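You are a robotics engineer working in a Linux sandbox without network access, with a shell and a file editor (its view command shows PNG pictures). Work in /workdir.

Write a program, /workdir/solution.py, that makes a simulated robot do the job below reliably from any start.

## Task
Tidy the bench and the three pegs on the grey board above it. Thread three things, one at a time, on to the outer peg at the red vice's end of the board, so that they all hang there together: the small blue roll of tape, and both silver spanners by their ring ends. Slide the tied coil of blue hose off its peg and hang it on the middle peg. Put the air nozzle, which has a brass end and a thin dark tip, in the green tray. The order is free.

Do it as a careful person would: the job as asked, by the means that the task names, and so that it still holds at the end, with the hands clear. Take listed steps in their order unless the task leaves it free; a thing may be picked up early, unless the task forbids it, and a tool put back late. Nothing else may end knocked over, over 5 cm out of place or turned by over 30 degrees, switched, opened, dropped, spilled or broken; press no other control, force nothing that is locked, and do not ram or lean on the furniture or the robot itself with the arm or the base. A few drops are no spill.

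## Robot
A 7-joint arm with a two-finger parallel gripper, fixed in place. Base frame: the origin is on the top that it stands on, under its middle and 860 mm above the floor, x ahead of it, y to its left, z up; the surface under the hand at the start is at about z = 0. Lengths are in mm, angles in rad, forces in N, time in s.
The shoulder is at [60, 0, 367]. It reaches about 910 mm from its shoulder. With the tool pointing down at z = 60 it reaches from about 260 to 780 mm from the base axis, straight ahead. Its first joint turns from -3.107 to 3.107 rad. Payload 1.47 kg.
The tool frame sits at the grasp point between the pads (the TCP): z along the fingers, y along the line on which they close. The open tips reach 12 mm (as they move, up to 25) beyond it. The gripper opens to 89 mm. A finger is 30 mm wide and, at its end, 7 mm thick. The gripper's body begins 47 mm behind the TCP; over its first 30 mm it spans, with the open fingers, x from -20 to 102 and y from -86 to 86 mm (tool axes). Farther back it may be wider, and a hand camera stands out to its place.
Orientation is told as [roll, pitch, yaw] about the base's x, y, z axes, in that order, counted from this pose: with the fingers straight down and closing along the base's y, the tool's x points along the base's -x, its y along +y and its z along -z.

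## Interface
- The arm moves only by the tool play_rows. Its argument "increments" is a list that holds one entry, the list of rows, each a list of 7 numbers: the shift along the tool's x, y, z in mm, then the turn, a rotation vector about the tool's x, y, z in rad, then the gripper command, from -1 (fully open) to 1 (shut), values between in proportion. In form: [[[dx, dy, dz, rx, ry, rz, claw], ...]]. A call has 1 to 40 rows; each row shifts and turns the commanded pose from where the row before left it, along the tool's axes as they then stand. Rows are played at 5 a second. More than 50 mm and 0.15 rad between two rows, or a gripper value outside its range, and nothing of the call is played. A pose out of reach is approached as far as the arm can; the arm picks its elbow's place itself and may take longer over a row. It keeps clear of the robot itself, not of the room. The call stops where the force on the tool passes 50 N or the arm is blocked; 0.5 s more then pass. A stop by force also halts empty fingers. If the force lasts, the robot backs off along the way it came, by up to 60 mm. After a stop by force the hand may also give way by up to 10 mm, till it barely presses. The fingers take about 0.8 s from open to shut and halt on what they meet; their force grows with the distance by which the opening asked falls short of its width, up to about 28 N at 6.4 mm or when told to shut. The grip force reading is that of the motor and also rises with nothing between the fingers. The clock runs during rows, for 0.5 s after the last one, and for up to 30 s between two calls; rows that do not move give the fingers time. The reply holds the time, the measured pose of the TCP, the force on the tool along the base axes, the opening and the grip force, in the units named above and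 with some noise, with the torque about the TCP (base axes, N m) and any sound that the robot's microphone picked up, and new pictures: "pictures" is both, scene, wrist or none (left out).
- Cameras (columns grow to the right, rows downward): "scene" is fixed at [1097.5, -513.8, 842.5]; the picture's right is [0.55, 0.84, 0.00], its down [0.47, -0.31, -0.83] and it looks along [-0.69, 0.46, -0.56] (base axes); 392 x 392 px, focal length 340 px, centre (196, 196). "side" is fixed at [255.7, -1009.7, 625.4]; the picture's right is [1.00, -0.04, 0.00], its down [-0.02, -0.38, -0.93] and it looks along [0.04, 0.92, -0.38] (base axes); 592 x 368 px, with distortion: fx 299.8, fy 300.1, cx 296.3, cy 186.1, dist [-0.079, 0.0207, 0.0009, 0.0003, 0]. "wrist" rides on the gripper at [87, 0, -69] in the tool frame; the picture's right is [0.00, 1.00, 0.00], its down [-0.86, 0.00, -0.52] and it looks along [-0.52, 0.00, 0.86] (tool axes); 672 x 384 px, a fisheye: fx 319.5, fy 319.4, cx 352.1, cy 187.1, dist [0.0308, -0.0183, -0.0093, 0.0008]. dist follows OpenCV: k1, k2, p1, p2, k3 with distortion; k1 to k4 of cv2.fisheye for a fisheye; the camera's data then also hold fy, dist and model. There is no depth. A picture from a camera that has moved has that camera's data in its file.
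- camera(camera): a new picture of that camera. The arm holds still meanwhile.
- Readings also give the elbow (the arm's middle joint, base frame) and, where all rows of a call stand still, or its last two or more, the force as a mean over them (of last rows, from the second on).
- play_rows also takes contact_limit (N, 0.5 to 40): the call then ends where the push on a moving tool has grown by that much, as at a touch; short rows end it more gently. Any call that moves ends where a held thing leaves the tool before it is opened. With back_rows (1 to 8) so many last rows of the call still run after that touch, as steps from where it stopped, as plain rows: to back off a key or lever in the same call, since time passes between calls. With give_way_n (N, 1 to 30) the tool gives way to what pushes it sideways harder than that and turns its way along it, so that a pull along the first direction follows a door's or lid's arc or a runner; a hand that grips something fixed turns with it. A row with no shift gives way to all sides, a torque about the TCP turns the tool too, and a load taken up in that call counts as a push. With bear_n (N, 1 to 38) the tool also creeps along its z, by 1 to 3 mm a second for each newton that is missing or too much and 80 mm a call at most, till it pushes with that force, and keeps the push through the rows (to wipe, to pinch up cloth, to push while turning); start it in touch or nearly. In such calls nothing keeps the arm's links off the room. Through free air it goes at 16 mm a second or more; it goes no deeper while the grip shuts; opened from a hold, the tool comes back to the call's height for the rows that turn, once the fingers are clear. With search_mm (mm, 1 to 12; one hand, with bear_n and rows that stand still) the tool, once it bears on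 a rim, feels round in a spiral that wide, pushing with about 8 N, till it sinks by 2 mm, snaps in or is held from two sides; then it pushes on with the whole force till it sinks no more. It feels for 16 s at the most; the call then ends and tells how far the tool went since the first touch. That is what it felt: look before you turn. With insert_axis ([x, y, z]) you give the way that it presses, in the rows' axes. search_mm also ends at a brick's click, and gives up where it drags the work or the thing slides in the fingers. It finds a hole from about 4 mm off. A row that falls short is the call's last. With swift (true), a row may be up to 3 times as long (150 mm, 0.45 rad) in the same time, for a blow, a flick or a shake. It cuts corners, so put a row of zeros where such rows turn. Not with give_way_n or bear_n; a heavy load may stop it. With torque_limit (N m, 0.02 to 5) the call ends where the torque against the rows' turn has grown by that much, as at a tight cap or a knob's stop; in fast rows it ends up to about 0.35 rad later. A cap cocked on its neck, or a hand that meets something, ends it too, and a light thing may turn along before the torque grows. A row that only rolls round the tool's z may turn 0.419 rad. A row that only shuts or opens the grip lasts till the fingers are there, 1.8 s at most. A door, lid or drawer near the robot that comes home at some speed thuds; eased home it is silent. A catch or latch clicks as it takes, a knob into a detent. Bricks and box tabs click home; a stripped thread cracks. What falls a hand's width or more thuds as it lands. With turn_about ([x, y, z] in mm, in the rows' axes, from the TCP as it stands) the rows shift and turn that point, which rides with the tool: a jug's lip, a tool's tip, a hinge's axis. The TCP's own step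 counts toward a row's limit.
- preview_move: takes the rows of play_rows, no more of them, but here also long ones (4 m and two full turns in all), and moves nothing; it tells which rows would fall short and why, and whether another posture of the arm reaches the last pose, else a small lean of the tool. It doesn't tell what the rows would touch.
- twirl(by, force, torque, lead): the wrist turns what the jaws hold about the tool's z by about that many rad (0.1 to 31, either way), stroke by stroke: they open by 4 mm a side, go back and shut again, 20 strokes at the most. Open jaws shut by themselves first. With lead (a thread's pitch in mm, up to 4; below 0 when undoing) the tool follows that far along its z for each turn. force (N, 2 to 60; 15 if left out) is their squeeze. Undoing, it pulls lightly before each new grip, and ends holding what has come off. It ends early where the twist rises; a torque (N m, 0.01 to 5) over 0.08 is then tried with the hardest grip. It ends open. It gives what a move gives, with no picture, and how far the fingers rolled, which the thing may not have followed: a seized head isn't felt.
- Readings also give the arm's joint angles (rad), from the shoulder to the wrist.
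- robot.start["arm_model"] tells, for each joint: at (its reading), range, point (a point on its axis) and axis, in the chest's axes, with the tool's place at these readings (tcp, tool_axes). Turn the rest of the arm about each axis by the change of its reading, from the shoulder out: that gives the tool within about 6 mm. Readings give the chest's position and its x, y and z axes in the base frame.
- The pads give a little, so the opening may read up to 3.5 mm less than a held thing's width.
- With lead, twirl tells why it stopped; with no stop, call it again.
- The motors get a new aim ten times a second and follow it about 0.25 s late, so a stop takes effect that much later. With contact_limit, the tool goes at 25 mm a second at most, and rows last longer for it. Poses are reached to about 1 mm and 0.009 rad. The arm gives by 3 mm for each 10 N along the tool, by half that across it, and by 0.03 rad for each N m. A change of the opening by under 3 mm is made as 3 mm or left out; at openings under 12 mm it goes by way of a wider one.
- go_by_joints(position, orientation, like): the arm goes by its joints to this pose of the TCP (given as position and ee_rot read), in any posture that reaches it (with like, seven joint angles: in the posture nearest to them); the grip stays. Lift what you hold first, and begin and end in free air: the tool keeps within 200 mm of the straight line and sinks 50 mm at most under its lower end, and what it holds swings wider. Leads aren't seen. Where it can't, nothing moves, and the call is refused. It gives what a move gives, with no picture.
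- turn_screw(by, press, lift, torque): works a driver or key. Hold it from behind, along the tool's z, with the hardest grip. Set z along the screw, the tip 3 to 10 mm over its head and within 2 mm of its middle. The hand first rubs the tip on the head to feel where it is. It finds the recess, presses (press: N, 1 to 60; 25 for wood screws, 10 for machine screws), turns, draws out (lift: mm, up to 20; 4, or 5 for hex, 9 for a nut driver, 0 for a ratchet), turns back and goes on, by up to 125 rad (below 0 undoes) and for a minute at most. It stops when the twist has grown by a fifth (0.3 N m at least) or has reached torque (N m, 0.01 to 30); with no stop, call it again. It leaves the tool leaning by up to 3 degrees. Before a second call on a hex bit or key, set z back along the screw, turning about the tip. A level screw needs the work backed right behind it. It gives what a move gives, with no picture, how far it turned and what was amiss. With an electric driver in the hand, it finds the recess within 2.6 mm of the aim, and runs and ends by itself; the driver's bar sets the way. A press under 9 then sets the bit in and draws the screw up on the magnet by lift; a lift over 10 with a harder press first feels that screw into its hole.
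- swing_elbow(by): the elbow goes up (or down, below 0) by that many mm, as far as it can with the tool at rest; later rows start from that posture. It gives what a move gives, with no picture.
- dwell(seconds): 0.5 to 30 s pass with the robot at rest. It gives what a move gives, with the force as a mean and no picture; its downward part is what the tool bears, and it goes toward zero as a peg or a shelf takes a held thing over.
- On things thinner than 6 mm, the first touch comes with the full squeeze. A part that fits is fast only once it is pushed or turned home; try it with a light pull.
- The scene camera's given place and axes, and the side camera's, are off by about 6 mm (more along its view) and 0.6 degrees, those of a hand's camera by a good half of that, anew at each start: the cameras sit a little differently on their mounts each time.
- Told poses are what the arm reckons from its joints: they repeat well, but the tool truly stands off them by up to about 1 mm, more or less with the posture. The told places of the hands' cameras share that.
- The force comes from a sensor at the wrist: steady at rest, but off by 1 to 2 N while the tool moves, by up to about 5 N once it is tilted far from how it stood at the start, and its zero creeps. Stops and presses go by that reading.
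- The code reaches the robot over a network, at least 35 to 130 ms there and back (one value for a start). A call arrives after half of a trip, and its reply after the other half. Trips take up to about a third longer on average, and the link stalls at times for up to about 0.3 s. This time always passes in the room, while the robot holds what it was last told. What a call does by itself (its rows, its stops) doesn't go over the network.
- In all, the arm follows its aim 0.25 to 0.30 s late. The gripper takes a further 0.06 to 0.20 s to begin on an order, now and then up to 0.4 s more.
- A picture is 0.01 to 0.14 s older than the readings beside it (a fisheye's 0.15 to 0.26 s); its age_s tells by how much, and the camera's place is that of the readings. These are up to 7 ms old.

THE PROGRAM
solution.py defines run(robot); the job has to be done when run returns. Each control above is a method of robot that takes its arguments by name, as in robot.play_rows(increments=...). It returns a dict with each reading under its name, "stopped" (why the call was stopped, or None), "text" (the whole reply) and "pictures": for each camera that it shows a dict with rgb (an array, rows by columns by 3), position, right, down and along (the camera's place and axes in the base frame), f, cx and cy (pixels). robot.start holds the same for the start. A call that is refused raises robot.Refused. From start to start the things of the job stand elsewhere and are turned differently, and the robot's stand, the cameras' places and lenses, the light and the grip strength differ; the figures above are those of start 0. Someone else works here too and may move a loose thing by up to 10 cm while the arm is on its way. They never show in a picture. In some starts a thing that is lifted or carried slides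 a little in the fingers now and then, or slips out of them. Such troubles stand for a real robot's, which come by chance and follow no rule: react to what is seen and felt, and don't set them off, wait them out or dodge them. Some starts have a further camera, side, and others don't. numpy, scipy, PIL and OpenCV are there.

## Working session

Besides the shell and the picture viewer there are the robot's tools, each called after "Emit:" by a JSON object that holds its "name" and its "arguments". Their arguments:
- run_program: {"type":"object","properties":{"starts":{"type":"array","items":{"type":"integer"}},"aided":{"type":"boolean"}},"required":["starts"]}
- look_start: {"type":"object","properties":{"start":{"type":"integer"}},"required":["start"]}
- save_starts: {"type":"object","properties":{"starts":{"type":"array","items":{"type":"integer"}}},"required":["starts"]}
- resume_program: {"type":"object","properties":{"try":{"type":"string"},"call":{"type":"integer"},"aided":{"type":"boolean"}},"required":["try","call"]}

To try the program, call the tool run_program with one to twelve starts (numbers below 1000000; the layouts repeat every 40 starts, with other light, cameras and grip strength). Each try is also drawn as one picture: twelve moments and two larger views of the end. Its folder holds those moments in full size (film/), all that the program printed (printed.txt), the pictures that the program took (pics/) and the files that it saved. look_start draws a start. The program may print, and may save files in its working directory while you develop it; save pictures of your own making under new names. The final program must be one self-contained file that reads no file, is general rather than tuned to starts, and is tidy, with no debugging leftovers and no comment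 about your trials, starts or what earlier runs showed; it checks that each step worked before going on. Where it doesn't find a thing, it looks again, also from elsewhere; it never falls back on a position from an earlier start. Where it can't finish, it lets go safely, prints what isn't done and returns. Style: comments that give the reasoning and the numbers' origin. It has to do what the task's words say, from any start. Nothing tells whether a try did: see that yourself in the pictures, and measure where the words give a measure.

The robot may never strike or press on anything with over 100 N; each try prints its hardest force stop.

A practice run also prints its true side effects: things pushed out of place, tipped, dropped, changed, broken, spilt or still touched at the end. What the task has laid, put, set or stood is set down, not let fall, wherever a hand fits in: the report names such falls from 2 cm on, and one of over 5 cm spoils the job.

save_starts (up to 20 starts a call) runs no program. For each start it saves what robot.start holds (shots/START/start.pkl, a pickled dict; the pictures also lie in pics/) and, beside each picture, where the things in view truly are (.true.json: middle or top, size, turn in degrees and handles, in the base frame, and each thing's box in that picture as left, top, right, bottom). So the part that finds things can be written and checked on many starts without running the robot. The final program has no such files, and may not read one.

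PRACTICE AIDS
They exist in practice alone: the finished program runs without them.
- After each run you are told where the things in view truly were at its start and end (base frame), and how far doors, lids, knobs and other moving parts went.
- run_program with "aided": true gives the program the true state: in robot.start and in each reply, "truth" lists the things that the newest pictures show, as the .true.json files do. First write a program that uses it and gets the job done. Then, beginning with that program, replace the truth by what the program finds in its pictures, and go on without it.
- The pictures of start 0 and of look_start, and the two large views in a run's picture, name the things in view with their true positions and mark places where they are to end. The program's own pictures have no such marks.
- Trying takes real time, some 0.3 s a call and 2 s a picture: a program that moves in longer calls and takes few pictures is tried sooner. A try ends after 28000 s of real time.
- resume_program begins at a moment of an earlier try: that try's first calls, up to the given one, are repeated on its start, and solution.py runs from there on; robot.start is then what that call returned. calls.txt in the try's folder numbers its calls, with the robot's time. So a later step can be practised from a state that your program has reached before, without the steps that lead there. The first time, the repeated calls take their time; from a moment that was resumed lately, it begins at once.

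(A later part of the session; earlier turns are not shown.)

```bash
cd /workdir; wc -l src/* dev/hook.py; cat dev/mk.sh; cat src/10_head.py src/20_model.py src/30_arm.py
```

```text
   92 src/10_head.py
  121 src/20_model.py
  167 src/30_arm.py
  117 src/40_view.py
  188 src/50_board.py
  264 src/60_bench.py
  123 src/70_grips.py
  533 src/80_job.py
   77 dev/hook.py
 1682 total
cd /workdir; if [ "$1" = final ]; then cat src/*.py > solution.py; else cat src/*.py dev/hook.py > solution.py; fi; python3 -m py_compile solution.py && wc -l solution.py
"""Tidies the bench: moves the hose coil, hangs the spanners and the tape, puts the nozzle in the tray.

Everything is found with the hand's camera. Lengths are in mm, angles in rad unless a name or a
comment says degrees, forces in N. The sizes of things were measured in rectified pictures.
"""
import itertools

import cv2
import numpy as np
from scipy import ndimage, optimize
from scipy.spatial.transform import Rotation

UP = np.array([0.0, 0.0, 1.0])
TOOL_AT_ZERO = np.diag([-1.0, 1.0, -1.0])  # the tool's axes where roll, pitch and yaw read zero
DEG = np.pi / 180


class Failed(Exception):
    """A step did not work; its text says what was seen or felt."""


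class Missing(Failed):
    """A thing was looked for everywhere and not found."""


# ---------------------------------------------------------------------------------- geometry

def unit(v):
    v = np.asarray(v, float)
    return v / np.linalg.norm(v, axis=-1, keepdims=True)


def heading(angle):
    return np.array([np.cos(angle), np.sin(angle), 0.0])


def bearing(v):
    return np.arctan2(v[1], v[0])


def turn(vector):
    return Rotation.from_rotvec(vector).as_matrix()


def turn_between(a, b):
    """The rotation vector, in the axes a, that brings a to b."""
    return Rotation.from_matrix(a.T @ b).as_rotvec()


def tool_axes(z, x):
    """The tool's axes (as columns) with the fingers along z and the camera on the side of x."""
    z = unit(z)
    x = unit(x - z * np.dot(x, z))
    return np.column_stack([x, np.cross(z, x), z])


def roll_pitch_yaw(axes):
    """The tool's orientation as the robot takes it; the roll is what remains, so a level tool is no trouble."""
    m = axes @ TOOL_AT_ZERO
    yaw, pitch = bearing(m[:, 0]), np.arctan2(-m[2, 0], np.hypot(m[0, 0], m[1, 0]))
    rest = turn([0, -pitch, 0]) @ turn([0, 0, -yaw]) @ m
    return [float(np.arctan2(rest[2, 1], rest[1, 1])), float(pitch), float(yaw)]


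def compose(a, b):
    """The pose b, given in the frame a, in the frame that a is given in; a pose is (position, axes)."""
    return a[0] + a[1] @ b[0], a[1] @ b[1]


def invert(pose):
    return -pose[1].T @ pose[0], pose[1].T


def moved(pose, shift):
    return pose[0] + shift, pose[1]


def between(a, b, step, angle):
    """Poses from a (left out) to b in a straight line, at most step and angle apart."""
    shift, spin = b[0] - a[0], turn_between(a[1], b[1])
    n = max(1, int(np.ceil(max(np.linalg.norm(shift) / step, np.linalg.norm(spin) / angle))))
    return [(a[0] + shift * k / n, a[1] @ turn(spin * k / n)) for k in range(1, n + 1)]


def through(poses, step, angle):
    return [pose for a, b in zip(poses, poses[1:]) for pose in between(a, b, step, angle)]


def circle(centre, radius, e1, e2, n=48):
    a = np.arange(n)[:, None] * 2 * np.pi / n
    return centre + radius * (np.cos(a) * e1 + np.sin(a) * e2)


# ------------------------------------------------------------------------- the robot's shape

OPEN = 88.8           # the widest opening, as it reads
TRANSIT_Z = 250.0     # the tallest thing on the bench, the gauge's column, ends about 25 mm lower
PLATE = np.array([[-140.0, -120.0, 62.0], [140.0, 220.0, 106.0]])  # the robot's own base plate
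MAST = np.array([-100.0, 180.0])                                   # and its own camera mast


def tip_reach(opening):
    """How far the fingertips stand beyond the TCP; felt on a flat top at these openings."""
    return float(np.interp(opening, [0, 13, 27, 45, 62, OPEN], [24.4, 25.3, 25.3, 23.6, 20.9, 12.3]))


def hand_spheres(opening):
    """The hand as spheres (x, y, z, radius in the tool frame): fingers, links, body, camera."""
    tip, half = tip_reach(opening), opening / 2
    knuckle_y = np.interp(opening, [0, 44, OPEN], [46, 60, 75])
    knuckle_z = np.interp(opening, [0, 44, OPEN], [-42, -52, -68])
    spheres = [(-42, 0, -92, 19), (-42, 0, -110, 19), (92, 0, -83, 20), (60, 0, -106, 12), (0, 0, -76, 27)]
    for s in (-1, 1):
        for x in (-11, 0, 11):
            spheres += [(x, s * (half + 3.5), tip - 4, 4), (x * 0.8, s * (half + 7), tip - 17, 7),
                        (x * 0.8, s * (half + 7), tip - 32, 7)]
        spheres += [(0, s * (half + 11), tip - 50, 14), (0, s * knuckle_y, knuckle_z, 12),
                    (0, s * (half + 11 + knuckle_y) / 2, (tip - 50 + knuckle_z) / 2, 12),
                    (0, s * 27, -76, 27), (0, s * 16, -118, 35), (15, s * 43, -58, 10), (-15, s * 43, -58, 10)]
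    return np.array(spheres, float)


def clear_of_stand(centres, radii):
    """How far spheres stay from the robot's plate, foot, column and mast."""
    x, y, z = np.moveaxis(centres, -1, 0)
    plate = np.linalg.norm(centres - np.clip(centres, PLATE[0], PLATE[1]), axis=-1)
    foot = np.hypot(np.maximum(np.hypot(x, y) - 100, 0), np.maximum(z - PLATE[0, 2], 0))
    column = np.hypot(np.hypot(x - 60, y), np.maximum(z - 367, 0)) - 48
    from_mast = np.hypot(x - MAST[0], y - MAST[1])
    mast = np.minimum(np.hypot(from_mast, np.maximum(z - 830, 0)) - 32, np.hypot(from_mast, z - 870) - 65)
    return np.minimum.reduce([plate, foot, column, mast]) - radii


class Kinematics:
    """The arm's model; every method takes many postures at once."""

    SHOULDER = slice(0, 4)    # spheres that turn on the column
    UPPER_ARM = slice(0, 10)
    FOREARM = slice(10, 15)
    WRIST = 15                # this sphere and all after it ride with the wrist or the hand
    HAND = 19

    def __init__(self, start):
        model = start["arm_model"]
        chest, origin = np.array(start["chest axes"]).T, np.array(start["chest position"])
        self.at = np.array(model["at"])
        self.axes = unit(np.array(model["axis"]) @ chest.T)
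        self.points = np.array(model["point"]) @ chest.T + origin
        self.tcp = chest @ model["tcp"] + origin
        self.tool = chest @ np.array(model["tool_axes"]).T
        self.shoulder = self.points[1]
        self.low, self.high = np.array(model["range"]).T + [[0.06], [-0.06]]
        self.low[3] = 0.56  # the elbow is straight at 0.40; nearer to that the arm follows rows badly
        self.cross = np.array([np.cross(np.eye(3), axis) for axis in self.axes])

    def forward(self, q):
        """The TCP, the tool's axes, and each joint's axis and a point on it."""
        q = np.atleast_2d(q)
        rotation, shift = np.tile(np.eye(3), (len(q), 1, 1)), np.zeros((len(q), 3))
        axes, points = [], []
        for j, k in enumerate(self.cross):
            axes.append(rotation @ self.axes[j])
            points.append(rotation @ self.points[j] + shift)
            a = (q[:, j] - self.at[j])[:, None, None]
            rotation = rotation @ (np.eye(3) + np.sin(a) * k + (1 - np.cos(a)) * (k @ k))
            shift = points[-1] - rotation @ self.points[j]
        return rotation @ self.tcp + shift, rotation @ self.tool, np.array(axes), np.array(points)

    def inverse(self, pose, q, rounds):
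        """Least-norm steps toward the pose, as the arm itself takes them; also tells which arrive."""
        for _ in range(rounds):
            tcp, tool, axes, points = self.forward(q)
            spin = Rotation.from_matrix(pose[1] @ tool.transpose(0, 2, 1)).as_rotvec()
            error = np.hstack([(pose[0] - tcp) / 300, spin])  # 300 mm weigh as much as 1 rad
            jacobian = np.concatenate([np.cross(axes, tcp - points) / 300, axes], 2).transpose(1, 0, 2)
            damped = jacobian.transpose(0, 2, 1) @ jacobian + 2e-4 * np.eye(6)
            step = (jacobian @ np.linalg.solve(damped, error[..., None]))[..., 0]
            step /= np.maximum(1, 2 * np.abs(step).max(1, keepdims=True))
            q = np.clip(q + step, self.low, self.high)
        return q, np.linalg.norm(error, axis=1) < 3e-3

    def spheres(self, q, hand):
        """Centres and radii of spheres that cover the moving links and the hand."""
        tcp, tool, a, p = self.forward(q)
        shoulder, elbow, wrist = p[1], p[3], p[4]
        knee = wrist - 280 * a[4]
        links = [(shoulder + along * a[2] + aside * a[1], r) for along, aside, r in
                 ((0, 80, 45), (60, 80, 45), (110, 55, 48), (150, 10, 46), (215, 0, 48))]
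        links += [(elbow, 48), (elbow - 80 * a[3], 46), ((elbow + knee) / 2 - 80 * a[3], 46),
                  (knee - 70 * a[3], 46), (knee, 46)]
        links += [(wrist - back * a[4] - aside * a[5], r) for back, aside, r in
                  ((220, 0, 43), (160, 0, 42), (100, 25, 40), (50, 50, 38), (0, 50, 40))]
        links += [(wrist, 42)] + [(tcp - back * tool[:, :, 2], 41) for back in (260, 210, 165)]
        centres = np.concatenate([np.stack([c for c, _ in links], 1),
                                  tcp[:, None] + hand[:, :3] @ tool.transpose(0, 2, 1)], 1)
        return centres, np.concatenate([[r for _, r in links], hand[:, 3]])

    def clearance(self, q, hand, room):
        """The least gap of each posture to the robot itself and to the room."""
        centres, radii = self.spheres(q, hand)

        def gap(a, b):
            apart = np.linalg.norm(centres[:, a, None] - centres[:, None, b], axis=-1)
            return (apart - radii[a, None] - radii[b]).min((1, 2))

        moving = slice(self.SHOULDER.stop, None)
        return np.minimum.reduce([
            clear_of_stand(centres[:, moving], radii[moving]).min(1),
            room(centres[:, moving], radii[moving]).min(1),
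            gap(slice(self.FOREARM.start + 1, None), self.SHOULDER),
            gap(slice(self.WRIST, None), self.UPPER_ARM),
            gap(slice(self.HAND, None), self.FOREARM) + 10])  # these two are built to pass closely


# ------------------------------------------------------------------------------------ moving

class Arm:
    """Moves the robot and remembers its last reading."""

    def __init__(self, robot):
        self.robot = robot
        self.reading = robot.start
        self.model = Kinematics(robot.start)
        self.random = np.random.default_rng(0)
        self.claw = -1.0
        self.load = np.zeros((0, 4))  # spheres round what the hand carries

    @property
    def pose(self):
        angles = Rotation.from_euler("xyz", self.reading["ee_rot"])
        return np.array(self.reading["position"], float), angles.as_matrix() @ TOOL_AT_ZERO

    @property
    def joints(self):
        return np.array(self.reading["joint angles"], float)

    @property
    def opening(self):
        return self.reading["width"]

    @property
    def force(self):
        return np.array(self.reading["force"], float)

    def hand(self):
        return np.vstack([hand_spheres(self.opening), self.load])

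    def play(self, rows, **options):
        """Plays the rows; returns why they were stopped, or None."""
        for first in range(0, len(rows), 40):
            self.reading = self.robot.play_rows(increments=[rows[first:first + 40]], **options)
            if self.reading["stopped"]:
                return self.reading["stopped"]
        return None

    def follow(self, poses, step=30.0, angle=0.12, **options):
        """Goes through the poses in straight lines; a row lasts 0.2 s, so step sets the speed."""
        rows, (position, axes) = [], self.pose
        for to, to_axes in through([self.pose] + list(poses), step, angle):
            rows.append([*map(float, axes.T @ (to - position)), *map(float, turn_between(axes, to_axes)), self.claw])
            position, axes = to, to_axes
        return self.play(rows, **options)

    def go(self, poses, **options):
        """As follow, through what should be free air."""
        stopped = self.follow(poses, **options)
        if stopped:
            raise Failed(stopped)
        if np.linalg.norm(self.pose[0] - poses[-1][0]) > 8:
            raise Failed("the arm fell short of its aim")

    def retrace(self, path, **options):
        """Goes back to the start of a path from wherever on it the tool stands."""
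        def off(k):
            a, b = path[k][0], path[k + 1][0]
            share = np.clip((self.pose[0] - a) @ (b - a) / max((b - a) @ (b - a), 1e-6), 0, 1)
            return np.linalg.norm(a + share * (b - a) - self.pose[0])

        self.go(path[min(range(len(path) - 1), key=off)::-1], **options)

    def touch(self, shift, step, limit):
        """Creeps by that shift; True if it met something on the way."""
        return bool(self.follow([moved(self.pose, shift)], step=step, contact_limit=limit))

    def rest(self, **options):
        self.play([[0.0] * 6 + [self.claw]], **options)

    def set_opening(self, opening):
        self.claw = float(np.clip(1 - 2 * opening / OPEN, -1, 1))
        self.rest()
        return self.opening

    def postures(self, poses, room, hand=None, seeds=120):
        """Ways to go through the poses in straight lines, best first.

        Each is (cost, posture at the first pose, posture at the last). They are solved at the last pose, the
        hardest one, and traced back from there.
        """
        model, hand = self.model, self.hand() if hand is None else hand
        q = self.random.uniform(model.low, model.high, (seeds, 7))
        q[:seeds // 4] = np.clip(self.joints + self.random.normal(0, 0.4, (seeds // 4, 7)), model.low, model.high)
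        q[0] = self.joints
        q, alive = model.inverse(poses[-1], q, 40)
        q = last = q[alive]
        gap, slack, jerk = np.full(len(q), np.inf), np.full(len(q), np.inf), np.zeros(len(q))
        for pose in [poses[-1]] + through(poses[::-1], 30, 0.12):
            if not len(q):
                return []
            before = q
            q, alive = model.inverse(pose, q, 4)
            gap = np.minimum(gap, model.clearance(q, hand, room))
            slack = np.minimum(slack, np.minimum(q - model.low, model.high - q).min(1))
            jerk = np.maximum(jerk, np.abs(q - before).max(1))  # large near a singular posture
            alive &= (gap > 0) & (slack > 1e-3)
            q, last, gap, slack, jerk = (x[alive] for x in (q, last, gap, slack, jerk))
        if not len(q):
            return []
        elbow_z = model.forward(q)[3][3][:, 2]
        cost = (0.25 * np.linalg.norm(q - self.joints, axis=1) + np.maximum(0, 40 - gap) / 15
                + 6 * np.maximum(0, 0.25 - slack) + 6 * np.maximum(0, jerk - 0.2) - elbow_z / 200)
        return [(cost[i], q[i], last[i]) for i in np.argsort(cost)]

    def route(self, goal, room):
        """Postures that lead to the goal by straight lines in joint space, or None."""
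        model, hand, here = self.model, self.hand(), self.joints
        ends = model.clearance(np.array([here, goal]), hand, room)

        def free(a, b):
            q = np.linspace(a, b, int(np.abs(b - a).max() / 0.05) + 2)
            # 20 mm of gap are asked for, less only while leaving or nearing a tight end.
            need = np.minimum(20, np.minimum(ends[0] - 3 + 40 * np.abs(q - here).max(1),
                                             ends[1] - 3 + 40 * np.abs(q - goal).max(1)))
            return (model.clearance(q, hand, room) > need).all()

        if free(here, goal):
            return [goal]
        vias = here + self.random.uniform(0, 1, (600, 1)) * (goal - here)
        vias += self.random.normal(0, 1, (600, 7)) * self.random.uniform(0.15, 0.9, (600, 1))
        vias = np.clip(vias, model.low, model.high)
        vias = vias[model.clearance(vias, hand, room) > 35]
        vias = vias[np.argsort(np.linalg.norm(vias - here, axis=1) + np.linalg.norm(vias - goal, axis=1))]
        leaving, nearing = [], []
        for via in vias[:60]:
            leaves, nears = free(here, via), free(via, goal)
            if leaves and nears:
                return [via, goal]
            leaving += [via] * bool(leaves)
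            nearing += [via] * bool(nears)
        for a, b in itertools.product(leaving[:6], nearing[:6]):
            if free(a, b):
                return [a, b, goal]
        return None

    def swing(self, goal):
        """A straight line in joint space, cut into pieces that go_by_joints takes as they are."""
        path = self.model.forward(np.linspace(self.joints, goal, 21))[0]
        aside = np.linalg.norm(path - np.linspace(path[0], path[-1], 21), axis=1).max()
        if aside > 150 or min(path[0, 2], path[-1, 2]) - path[:, 2].min() > 30:
            self.swing((self.joints + goal) / 2)
            return self.swing(goal)
        tcp, tool = (x[0] for x in self.model.forward(goal)[:2])
        self.reading = self.robot.go_by_joints(position=tcp.tolist(), orientation=roll_pitch_yaw(tool),
                                               like=goal.tolist())
        if self.reading["stopped"]:
            raise Failed(self.reading["stopped"])

    def travel(self, postures, room):
        """Goes to the first of these postures that a free route leads to; False if there is none."""
        for _, goal, _ in postures[:24:3]:
            route = self.route(goal, room)
            if route is None:
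                continue
            try:
                for q in route:
                    self.swing(q)
            except self.robot.Refused:
                continue
            return True
        return False
```

```bash
cd /workdir; cat src/80_job.py
```

```text
# ------------------------------------------------------------------------------------ the job

SURE = {SPANNER: 0.55, TAPE: 0.68, NOZZLE: 0.55, TRAY: 0.55}  # look-alikes score about 0.1 less at the most
SURE_OF_RING = 0.62
NO_LOAD = np.zeros((0, 4))


class Worker:
    """Knows the room, plans the arm's ways through it and backs out of those that fail."""

    def __init__(self, robot):
        self.arm = Arm(robot)
        self.eye = Eye(self.arm)
        self.board = None
        self.coil = None       # its centre and the level direction into the board
        self.way = None        # the way that the tool is on, if it has left free air
        self.blocked = []      # the ends of ways that were given up

    def room(self, low=False, near=False):
        """The gaps of spheres to the room: low lets them down to the bench, near between the pegs."""
        def gaps(centres, radii):
            if self.board:
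                ahead = self.board.gaps(centres, near)
            elif self.coil:
                ahead = (self.coil[0] - centres) @ self.coil[1] - 90
            else:  # nothing is known yet, so the arm stays about as close as it started
                ahead = 470 - np.linalg.norm(centres[..., :2], axis=-1)
            floor = np.where(radii > 15, 0, -99) if low else TRANSIT_Z  # fingers and loads may touch the bench
            return np.minimum(ahead, centres[..., 2] - floor) - radii
        return gaps

    def visit(self, pose, near=False):
        """Goes to a pose in free air; False if it cannot be reached."""
        room, self.way = self.room(near=near), None
        return self.arm.travel(self.arm.postures([pose], room), room)

    def choose(self, ways, room, clutter=None, accept=lambda way: True, enough=5):
        """The best few of the ways that the arm can go, best first; nearness to clutter only costs."""
        def crowding(centres, radii):
            return max(0, 15 - clutter(centres, radii).min()) / 6 if clutter else 0

        def tried(end):
            return sum(4 for position, axes in self.blocked if np.linalg.norm(position - end[0]) < 30
                       and np.linalg.norm(turn_between(axes, end[1])) < 25 * DEG)

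        clear = []
        for way in ways:
            centres, radii = way.spheres()
            if min(room(centres, radii).min(), clear_of_stand(centres, radii).min()) > 0:
                clear.append((way.cost + crowding(centres, radii) + tried(way.path[-1]), way))
        good = []
        for cost, way in sorted(clear, key=lambda c: c[0]):
            if len(good) == enough:
                break
            way.postures = self.arm.postures(way.path, room, way.hand, seeds=40)
            if way.postures and accept(way):
                centres, radii = self.arm.model.spheres(way.postures[0][2], way.hand)
                links = slice(Kinematics.FOREARM.start, Kinematics.HAND)
                good.append((cost + way.postures[0][0] + crowding(centres[:, links], radii[links]), way))
        return [way for _, way in sorted(good, key=lambda g: g[0])]

    def begin(self, ways, room):
        """Goes to the start of the first of these ways that can be come to, and gives that way."""
        self.way = None
        for way in ways:
            if self.arm.travel(self.arm.postures(way.path, room, way.hand, seeds=200) or way.postures, self.room()):
                self.way = way
                return way
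        raise Failed("the arm has no way there")

    def let_go(self, opening):
        self.arm.set_opening(opening)
        self.arm.load = NO_LOAD


class BoardWorker(Worker):
    """Finds the board and its pegs, and moves the coil."""

    def find_coil(self):
        self.coil = find_coil(self.eye.look())
        self.arm.set_opening(8)  # open fingers would stand in the way near the pegs
        axis = self.arm.model.shoulder * [1, 1, 0]
        first = bearing(self.arm.pose[0] - axis)
        for (height, pitch), aside in itertools.product(((680, 20), (560, 0)), (0, 65, -65, 130, -130, 180)):
            azimuth = first + aside * DEG
            place = axis + 270 * heading(azimuth) + height * UP
            if not self.coil and self.visit(camera_pose(place, azimuth, pitch * DEG)):
                self.coil = find_coil(self.eye.look())
        if not self.coil:
            raise Failed("the coil is not to be seen")

    def find_board(self):
        """The coil shows where the board is; the free pegs stand in a row with it."""
        self.find_coil()
        views = []
        for aside, back, up in ((0, 260, 200), (240, 230, 160), (-240, 230, 160), (120, 240, 100), (-120, 240, 100)):
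            centre, into = self.coil
            place = centre + aside * np.cross(into, UP) - back * into + up * UP
            if not self.visit(camera_pose(place, bearing(into), 12 * DEG)):
                continue
            views.append(self.eye.look())
            self.coil = refit_coil(views, centre, into, 25)[:2]
            pegs = pegs_beside([views[0], views[-1]], *self.coil)[:2] if len(views) > 1 else []
            if len(pegs) == 2 and np.linalg.norm(pegs[1] + self.coil[0] - 2 * pegs[0]) < 100:  # evenly spaced
                (middle, outer), into, _, _ = fit_pegs(views, pegs, self.coil[1], self.eye.mount)
                self.board = Board([2 * middle - outer, middle, outer], into)
                return self.measure_peg(2, views)
        raise Failed("the two free pegs are not to be seen")

    def measure_peg(self, index, views=()):
        """Looks at an outer peg from close by and from several sides, which also gives the camera's mount."""
        board, close = self.board, []
        self.arm.set_opening(8)
        for aside, up in ((-40, 20), (-40, 45), (0, 40), (40, 45), (40, 20), (-20, 25), (20, 25), (-55, 30), (55, 30)):
            azimuth = bearing(board.into) + aside * DEG
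            place = board.bends[index] + 140 * (UP * np.sin(up * DEG) - heading(azimuth) * np.cos(up * DEG))
            pose = camera_pose(place, azimuth - aside * DEG / 2, (up - 20) * DEG)
            if len(close) < 5 and self.visit(pose, near=True):
                close.append(self.eye.look())
        bends, into, mount, misses = fit_pegs([*views, *close], board.bends[[1, index]], board.into, None)
        if sum(miss < 1.5 for miss in misses[1]) < 3:
            raise Failed("the peg could not be measured")
        board.bends[[1, index]], self.eye.mount = bends, mount
        self.board = Board(board.bends, into)

    def look_at_coil(self):
        """Measures the coil from two sides; gives the peg that it hangs on, or None."""
        (centre, _), views, into = self.coil, [], self.board.into
        for aside, back in ((0, 190), (25, 190), (-25, 190), (45, 170), (-45, 170)):
            azimuth = bearing(into) + aside * DEG
            if len(views) < 2 and self.visit(camera_pose(centre - back * heading(azimuth) + 110 * UP, azimuth, 0)):
                views.append(self.eye.look())
        for bend in sorted(self.board.bends, key=lambda bend: np.linalg.norm(bend - centre)):
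            guess = bend + into * ROD_LENGTH / 2 - UP * COIL_SAG
            *coil, quality = refit_coil(views, *refit_coil(views, guess, into, 30)[:2])
            if quality > 0.7 and np.linalg.norm(coil[0] - guess) < ROD_LENGTH / 2 + 8:
                self.coil = tuple(coil)
                return int(np.argmin(np.linalg.norm(self.board.bends - bend, axis=1)))
        return None

    def ways_for_coil(self, hung):
        """Ways that grip the coil, lift it off its peg, and bring it round and down to that centre."""
        (centre, normal), into = self.coil, self.board.into
        # It hangs by the inside of its top turn; 28 mm higher, a peg's tip passes well inside it.
        lift = 28 * UP
        out, before = (c + lift - into * ((c - self.board.bends[1]) @ into + 55) for c in (centre, hung))
        stations = (centre - 110 * into, centre, centre + lift, out, before, hung + lift, hung, hung - 110 * into)
        # The bundle is gripped at a side, where the coil's weight cannot tip it, and just off the ties.
        for at, pitch, yaw in itertools.product((25, -25, 155, 205), (0, 20, -20, 40), (0, 20, -20)):
            radial = np.cross(normal, UP) * np.cos(at * DEG) + UP * np.sin(at * DEG)
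            axes = tool_axes(normal, UP - radial * radial[2]) @ turn([yaw * DEG, 0, 0]) @ turn([0, -pitch * DEG, 0])
            path = [(station + COIL_RADIUS * radial - 10 * axes[:, 2], axes) for station in stations]
            yield Way(abs(pitch) / 20 + abs(yaw) / 10, path, hand_spheres(44), opening=44, before=before)

    def move_coil(self):
        arm, room = self.arm, self.room(near=True)
        peg = self.look_at_coil()
        if peg == 1:
            return
        if peg is None:
            raise Failed("the coil is on no peg")
        hung = self.board.bends[1] + self.board.into * ROD_LENGTH / 2 - UP * COIL_SAG
        arm.set_opening(44)
        way = self.begin(self.choose(self.ways_for_coil(hung), room), room)
        try:
            arm.go(way.path[1:2], step=8, contact_limit=4)
            if not 3 < arm.set_opening(0) < 16:
                raise Failed("the fingers missed the coil")
            arm.go(way.path[2:5], step=6, contact_limit=5)
            self.hang_coil(way)
        except Failed:
            if arm.claw > 0.99 and arm.opening > 3:  # still held, so it goes back to where it hung
                arm.retrace(way.path[1:7], step=6, contact_limit=8)
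            raise
        finally:
            self.let_go(way.opening)
            way.path = [moved(arm.pose, -110 * self.board.into), arm.pose]
        arm.retrace(way.path, step=12)
        self.coil = (hung, self.board.into)
        if self.look_at_coil() != 1:
            raise Failed("the coil is not seen on the middle peg")

    def hang_coil(self, way):
        """From before the middle peg, brings the held coil over its tip and lowers it till it rests."""
        arm, slid = self.arm, np.zeros(3)
        for _ in range(3):
            now, _, quality = refit_coil([self.eye.look()], way.before + slid, self.coil[1], 25)
            slid = now - way.before if quality > 0.4 else slid
            path = [moved(pose, -slid) for pose in (way.path[4], way.path[5], moved(way.path[6], 8 * UP))]
            if not arm.follow(path, step=5, contact_limit=4):
                if arm.touch(-22 * UP, 1.2, 2) and arm.opening > 3:
                    return
            if arm.opening < 3:
                raise Failed("the coil has slipped out of the fingers")
            arm.retrace(way.path[4:5] + path, step=6)
        raise Failed("the coil did not come to rest on the middle peg")


class BenchWorker(BoardWorker):
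    """Finds the things on the bench, takes them up and puts them down."""

    def __init__(self, robot):
        super().__init__(robot)
        self.bench = Bench()
        self.seen = {shape: [] for shape in SURE}  # (score, frame) of what lies there, the next to take first
        self.shape = self.held = None              # what the hand holds, and its frame in the tool's
        self.lost_at = None                        # where a thing was last known to be

    def forget(self, shape, position):
        self.seen[shape] = [s for s in self.seen[shape] if np.linalg.norm(s[1][0] - position) > 28]

    def scan(self):
        """Looks, and notes all that shows on the bench."""
        view = self.eye.look()
        self.bench.add(view)
        for shape in SURE:
            for score, frame in find_lying(view, shape):
                if score > max([SURE[shape]] + [s for s, f in self.seen[shape] if np.linalg.norm(f[0] - frame[0]) <= 28]):
                    self.forget(shape, frame[0])
                    self.seen[shape] = sorted(self.seen[shape] + [(score, frame)], key=lambda s: -s[0])

    def survey(self, enough, aside=0.0):
        """Looks over the bench, round the robot from the board on, till enough() says so."""
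        axis = self.arm.model.shoulder * [1, 1, 0]
        first = bearing(self.board.into if self.board else self.arm.pose[0] - axis)
        sense = np.sign(np.cross(self.board.into, self.board.across)[2]) if self.board else 1
        for k, turned in enumerate((45, 90, 135, 0, -45, 180, -90, -135)):
            if k >= 3 and enough():
                break
            azimuth = first + sense * (turned * DEG + aside)
            # The camera looks 31 degrees back toward the robot; the fingers lean out to make up for it.
            for radius, pitch in ((400, 80), (620, 60))[::-1 if k % 2 else 1]:
                places = (axis + (radius - nearer) * heading(azimuth) + 490 * UP for nearer in (0, 80, 160))
                if any(self.visit(camera_pose(place, azimuth, pitch * DEG)) for place in places):
                    self.scan()

    def look_down_at(self, point):
        """Brings the camera to where it sees that place of the bench well; False if it cannot."""
        outward = bearing(point - self.arm.model.shoulder)
        for slant, aside in itertools.product((0, 20, -20, 40), (0, 50, -50, 180)):
            azimuth = outward + aside * DEG
            place = point * [1, 1, 0] + 420 * (UP - np.tan(slant * DEG) * heading(outward))
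            if self.visit(camera_pose(place, azimuth, (70 - slant * np.cos(aside * DEG)) * DEG)):
                return True
        return False

    def locate(self, shape):
        """The frame of a thing of that shape; if none is known, it is looked for."""
        if not self.seen[shape] and self.lost_at is not None and self.look_down_at(self.lost_at):
            self.scan()
        for aside in (0, 22 * DEG):
            if not self.seen[shape]:
                self.survey(lambda: self.seen[shape], aside)
        if not self.seen[shape]:
            raise Missing(f"no {shape.name} is to be seen on the bench")
        return self.seen[shape][0][1]

    def spot(self, shape, frame, reach):
        """Looks again for a thing near where it was; notes and gives its frame now, or None."""
        view, self.lost_at = self.eye.look(), frame[0]
        self.bench.add(view)
        self.forget(shape, frame[0])
        found = [f for f in find_lying(view, shape, frame[0], reach) if f[0] > SURE[shape]]
        if not found:
            return None
        score, frame = min(found, key=lambda f: np.linalg.norm(f[1][0] - frame[0]))
        self.forget(shape, frame[0])
        self.seen[shape].insert(0, (score, frame))
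        return frame

    def clutter(self, without=None):
        return self.bench.clutter([(shape, frame, 0 if frame is without else shape.thickness)
                                   for shape, seen in self.seen.items() for _, frame in seen])

    def aim(self, way, shape, frame, reach, allowed):
        """Looks, and corrects a way to where its thing lies now; gives that frame, or None if it is far off."""
        now = self.spot(shape, frame, reach)
        if now is None:
            return None
        change = displacement(shape, frame, now)
        if np.linalg.norm(now[0] - frame[0]) > allowed or abs(bearing(change[1][:, 0])) > 8 * DEG:
            return None
        way.path[1:] = [compose(change, pose) for pose in way.path[1:]]
        return now

    def come_to(self, shape, plan):
        """Goes down to just above a thing on the way that plan(its frame) begins, and gives that way.

        Someone may move the thing meanwhile, so it is looked at from the top of the way and again from close by.
        """
        for _ in range(6):
            frame = self.locate(shape)
            way = plan(frame)
            frame = self.aim(way, shape, frame, 130, 6)
            if frame:
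                if not self.shape:
                    self.arm.set_opening(way.opening)
                self.arm.go(way.path[1:2], step=10, contact_limit=5)
                if self.aim(way, shape, frame, 60, 9):
                    return way
                self.arm.go(way.path[:1])
        raise Failed(f"the {shape.name} was never where it had been seen")

    def settle(self, path, sink=0.0):
        """Follows a path down till it touches, which is expected sink below its end; gives how much higher it was."""
        arm = self.arm
        arm.go(path[:-1] + [moved(path[-1], (9 - sink) * UP)], step=6, contact_limit=4)
        if not arm.touch(-18 * UP, 1.5, 2.5):
            raise Failed("nothing was felt where the bench should be")
        return arm.pose[0][2] - path[-1][0][2] + sink

    def holds(self):
        return bool(self.shape) and WIDTHS[self.shape][0] < self.arm.opening < WIDTHS[self.shape][1]

    def let_go(self, opening):
        super().let_go(opening)
        self.shape = self.held = None

    def check_grip(self):
        """Looks how the held thing sits in the fingers now; True if the picture showed it."""
        view = self.eye.look()
        if not self.holds():
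            raise Failed(f"the {self.shape.name} has slipped out of the fingers")
        if self.shape is SPANNER:
            score, held = fit_ring(view, self.held)
        else:
            score, frame = refine(view, self.shape, compose(view.pose, self.held), 16)
            held = compose(invert(view.pose), frame)
        sure = score > (SURE_OF_RING if self.shape is SPANNER else SURE[self.shape])
        if sure:
            self.held, self.arm.load = held, carried(self.shape, held)
        return sure

    def pick(self, shape, usable):
        """Takes a thing up, if possible in a grip that usable(its frame in the tool's) accepts; True if so."""
        arm, room, verdicts = self.arm, self.room(low=True), {}

        def accept(way):
            key = way.held[0].tobytes() + way.held[1].tobytes()
            if way.fit and key not in verdicts:
                verdicts[key] = usable(way.held)
            return not way.fit or verdicts[key]

        def plan(frame):
            arm.set_opening(OPEN)
            ways = ways_to_grip(shape, frame, self.board)
            return self.begin(self.choose(ways, room, self.clutter(frame), accept), room)

        way = self.come_to(shape, plan)
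        # The fingertips move forward as they close; open, they touch the bench that much lower.
        sink = 1 - (tip_reach(np.mean(WIDTHS[shape])) - tip_reach(way.opening)) * way.path[-1][1][2, 2]
        if self.settle(way.path[2:], sink) > 5:
            raise Failed(f"the fingers came down on something beside the {shape.name}")
        arm.follow([moved(arm.pose, max(sink, 1) * UP)])
        if not WIDTHS[shape][0] < arm.set_opening(0) < WIDTHS[shape][1]:
            raise Failed(f"the fingers missed the {shape.name}")
        self.seen[shape].pop(0)
        self.shape, self.held, arm.load = shape, way.held, carried(shape, way.held)
        arm.go(way.path[-2:0:-1], step=8, contact_limit=8)
        self.check_grip()
        arm.go(way.path[:1], step=15)
        return way.fit

    def set_down(self, way):
        if self.settle(way.path[2:]) > 10:
            raise Failed(f"the {self.shape.name} met something before it was down")
        self.let_go(way.opening)
        self.arm.go(way.path[-2::-1], step=15)

    def lay_aside(self):
        """Lays the held thing where there is room to grip it in any way."""
        shape, room = self.shape, self.room(low=True)

        def awkward(place):  # the arm is most at ease about 450 mm from its shoulder
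            return abs(np.linalg.norm((place - self.arm.model.shoulder)[:2]) - 450) / 100

        frames = [(awkward(place), lying(place, yaw * DEG)) for yaw in range(0, 360, 45)
                  for place in sorted(self.bench.free_places(110), key=awkward)[:16]]
        way = self.begin(self.choose(ways_to_put(shape, self.held, frames, self.board), room, self.clutter()), room)
        self.arm.go(way.path[1:2], step=10, contact_limit=5)
        self.set_down(way)
        self.seen[shape].insert(0, (1.0, way.frame))

    def take(self, shape, usable):
        """Takes a thing up in a usable grip, by way of a free place if it lies too awkwardly for one."""
        if not self.pick(shape, usable):
            self.lay_aside()
            if not self.pick(shape, usable):
                raise Failed(f"the {shape.name} cannot be gripped as it has to be")

    def ways_into_tray(self, tray, held, clutter=None, enough=1):
        def room(centres, radii):
            return np.minimum(self.room(low=True)(centres, radii), tray_gaps(tray, centres) - radii)

        return self.choose(ways_to_put(NOZZLE, held, places_in_tray(tray), self.board), room, clutter, enough=enough), room

    def nozzle_in_tray(self):
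        """Looks whether the nozzle lies in the tray, with both its ends inside the walls."""
        if not self.look_down_at(self.locate(TRAY)[0]):
            return False
        self.seen[NOZZLE] = []
        self.scan()
        tray = self.locate(TRAY)
        ends = [compose(invert(tray), frame) for _, frame in self.seen[NOZZLE]]
        return any(all(tray_outline(*(at + end * axes[:, 0])[:2]) < 0 for end in (-45, 45)) for at, axes in ends)

    def tidy_nozzle(self):
        tray = self.locate(TRAY)
        self.take(NOZZLE, lambda held: bool(self.ways_into_tray(tray, held)[0]))
        way = self.come_to(TRAY, lambda tray: self.begin(*self.ways_into_tray(tray, self.held, self.clutter(tray), 5)))
        self.check_grip()
        way.path[1:] = [compose(compose(pose, way.held), invert(self.held)) for pose in way.path[1:]]
        self.set_down(way)
        if not self.nozzle_in_tray():
            raise Failed("the nozzle is not seen in the tray")


class Job(BenchWorker):
    """Threads things on to the peg, and sees the whole job through."""

    def __init__(self, robot):
        super().__init__(robot)
        self.peg = None   # the index of the peg at the vice's end
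        self.hung = []    # (shape, depth behind the bend) of what hangs on it

    def choose_peg(self):
        if self.bench.vice[1] is None:
            self.survey(lambda: self.bench.vice[1] is not None, 22 * DEG)
        if self.bench.vice[1] is None:
            raise Missing("the red vice is not to be seen")
        peg = 2 if (self.bench.vice[1] - self.board.bends[1]) @ self.board.across > 0 else 0
        if peg == 0:  # the other one was measured when the board was found
            self.measure_peg(peg)
        self.peg = peg

    def ways_to_hang(self, shape, held, depth, enough=1):
        hand, bend = hand_spheres(WIDTHS[shape][1] + 10), self.board.bends[self.peg]
        ways = [Way(abs(roll) / 10, threading(hole_in(shape, held), bend, self.board.into, depth, roll * DEG), hand,
                    roll=roll * DEG, opening=WIDTHS[shape][1] + 14)
                for roll in ((0, 12, -12) if shape is SPANNER else (0, 25, -25, 60, -60))]
        return self.choose(ways, self.room(near=True), enough=enough)

    def thread(self, depth):
        """Leads the held thing on to the peg and lowers it till it rests there."""
        arm, shape = self.arm, self.shape
        way = self.begin(self.ways_to_hang(shape, self.held, depth, 3), self.room(near=True))
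        play = (RING_RADII if shape is SPANNER else TAPE_RADII)[0] - ROD_RADIUS
        for _ in range(3):
            if not self.check_grip() and shape is SPANNER:
                raise Failed("the spanner's ring is not to be seen in the hand")
            hole, bend = hole_in(shape, self.held), self.board.bends[self.peg]
            way.path[1:] = threading(hole, bend, self.board.into, depth, way.roll)[1:]
            arm.go(way.path[1:2], step=10, contact_limit=4)
            # Having passed along the rod untouched, it is round the rod if it cannot sink by more than its play.
            if not arm.follow(way.path[2:], step=2.5, angle=0.05, contact_limit=3):
                if arm.touch(-(play + 6) * UP, 1.0, 2) and self.holds():
                    return
            if not self.holds():
                raise Failed(f"the {shape.name} has slipped out of the fingers")
            arm.retrace(way.path, step=4, angle=0.06)
        raise Failed(f"the {shape.name} does not go on to the peg")

    def look_at_peg(self):
        """Strikes what is not seen there off the list of things that hang on the peg."""
        bend, into = self.board.bends[self.peg], self.board.into
        side = np.sign(np.cross(into, UP) @ (bend - self.board.bends[1]))
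        for aside in (42, -42, 32, -32):
            azimuth = bearing(into) + side * aside * DEG
            if self.visit(camera_pose(bend + 30 * into - 210 * heading(azimuth) + 10 * UP, azimuth, -10 * DEG)):
                view = self.eye.look()
                print(spanners_hanging(view, bend, into), tape_hanging(view, bend, into))
                return

    def hang(self, shape):
        if self.peg is None:
            self.choose_peg()
        # Each thing goes 4 mm before the last; the first stays clear of the peg's flange, and the tape
        # goes no deeper than keeps the peg's tip out of the palm.
        back = min([ROD_LENGTH - 13] + [depth - other.thickness / 2 - 4 for other, depth in self.hung])
        depth = min(back - shape.thickness / 2, 34 if shape is TAPE else ROD_LENGTH)
        self.take(shape, lambda held: bool(self.ways_to_hang(shape, held, depth)))
        self.thread(depth)
        self.let_go(self.way.opening)
        self.hung.append((shape, depth))
        self.way.path = [moved(self.arm.pose, -(depth + 70) * self.board.into), self.arm.pose]
        self.arm.retrace(self.way.path, step=10)
        self.look_at_peg()

    def recover(self):
        """After a failed step: backs out into free air, and lays down what is still held."""
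        arm, way = self.arm, self.way
        arm.rest()
        slipped = self.shape and not self.holds()
        if slipped:
            self.lost_at = arm.pose[0]
        elif way:
            self.blocked.append(way.path[-1])
        if not self.holds() and arm.claw > 0.99:
            self.let_go(way.opening if way else OPEN)
        if way:
            arm.retrace(way.path, step=8)
            self.way = None
        if self.holds():
            self.lay_aside()

    def attempt(self, step, *arguments):
        """Tries a step, again after a failure; gives None, or why it could not be done."""
        for _ in range(5):
            try:
                if self.way or self.shape:
                    self.recover()
                step(*arguments)
                self.way = None
                return None
            except Missing as failure:
                return str(failure)
            except (Failed, self.arm.robot.Refused) as failure:
                reason = str(failure)
        return reason

    def work(self):
        self.attempt(self.find_board)
        self.attempt(self.move_coil)
        self.arm.set_opening(OPEN)
        self.survey(lambda: len(self.seen[SPANNER]) > 1 and all(self.seen.values()))
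        self.attempt(self.tidy_nozzle)
        for shape in (SPANNER, SPANNER, TAPE):
            self.attempt(self.hang, shape)


def run(robot):
    Job(robot).work()
```

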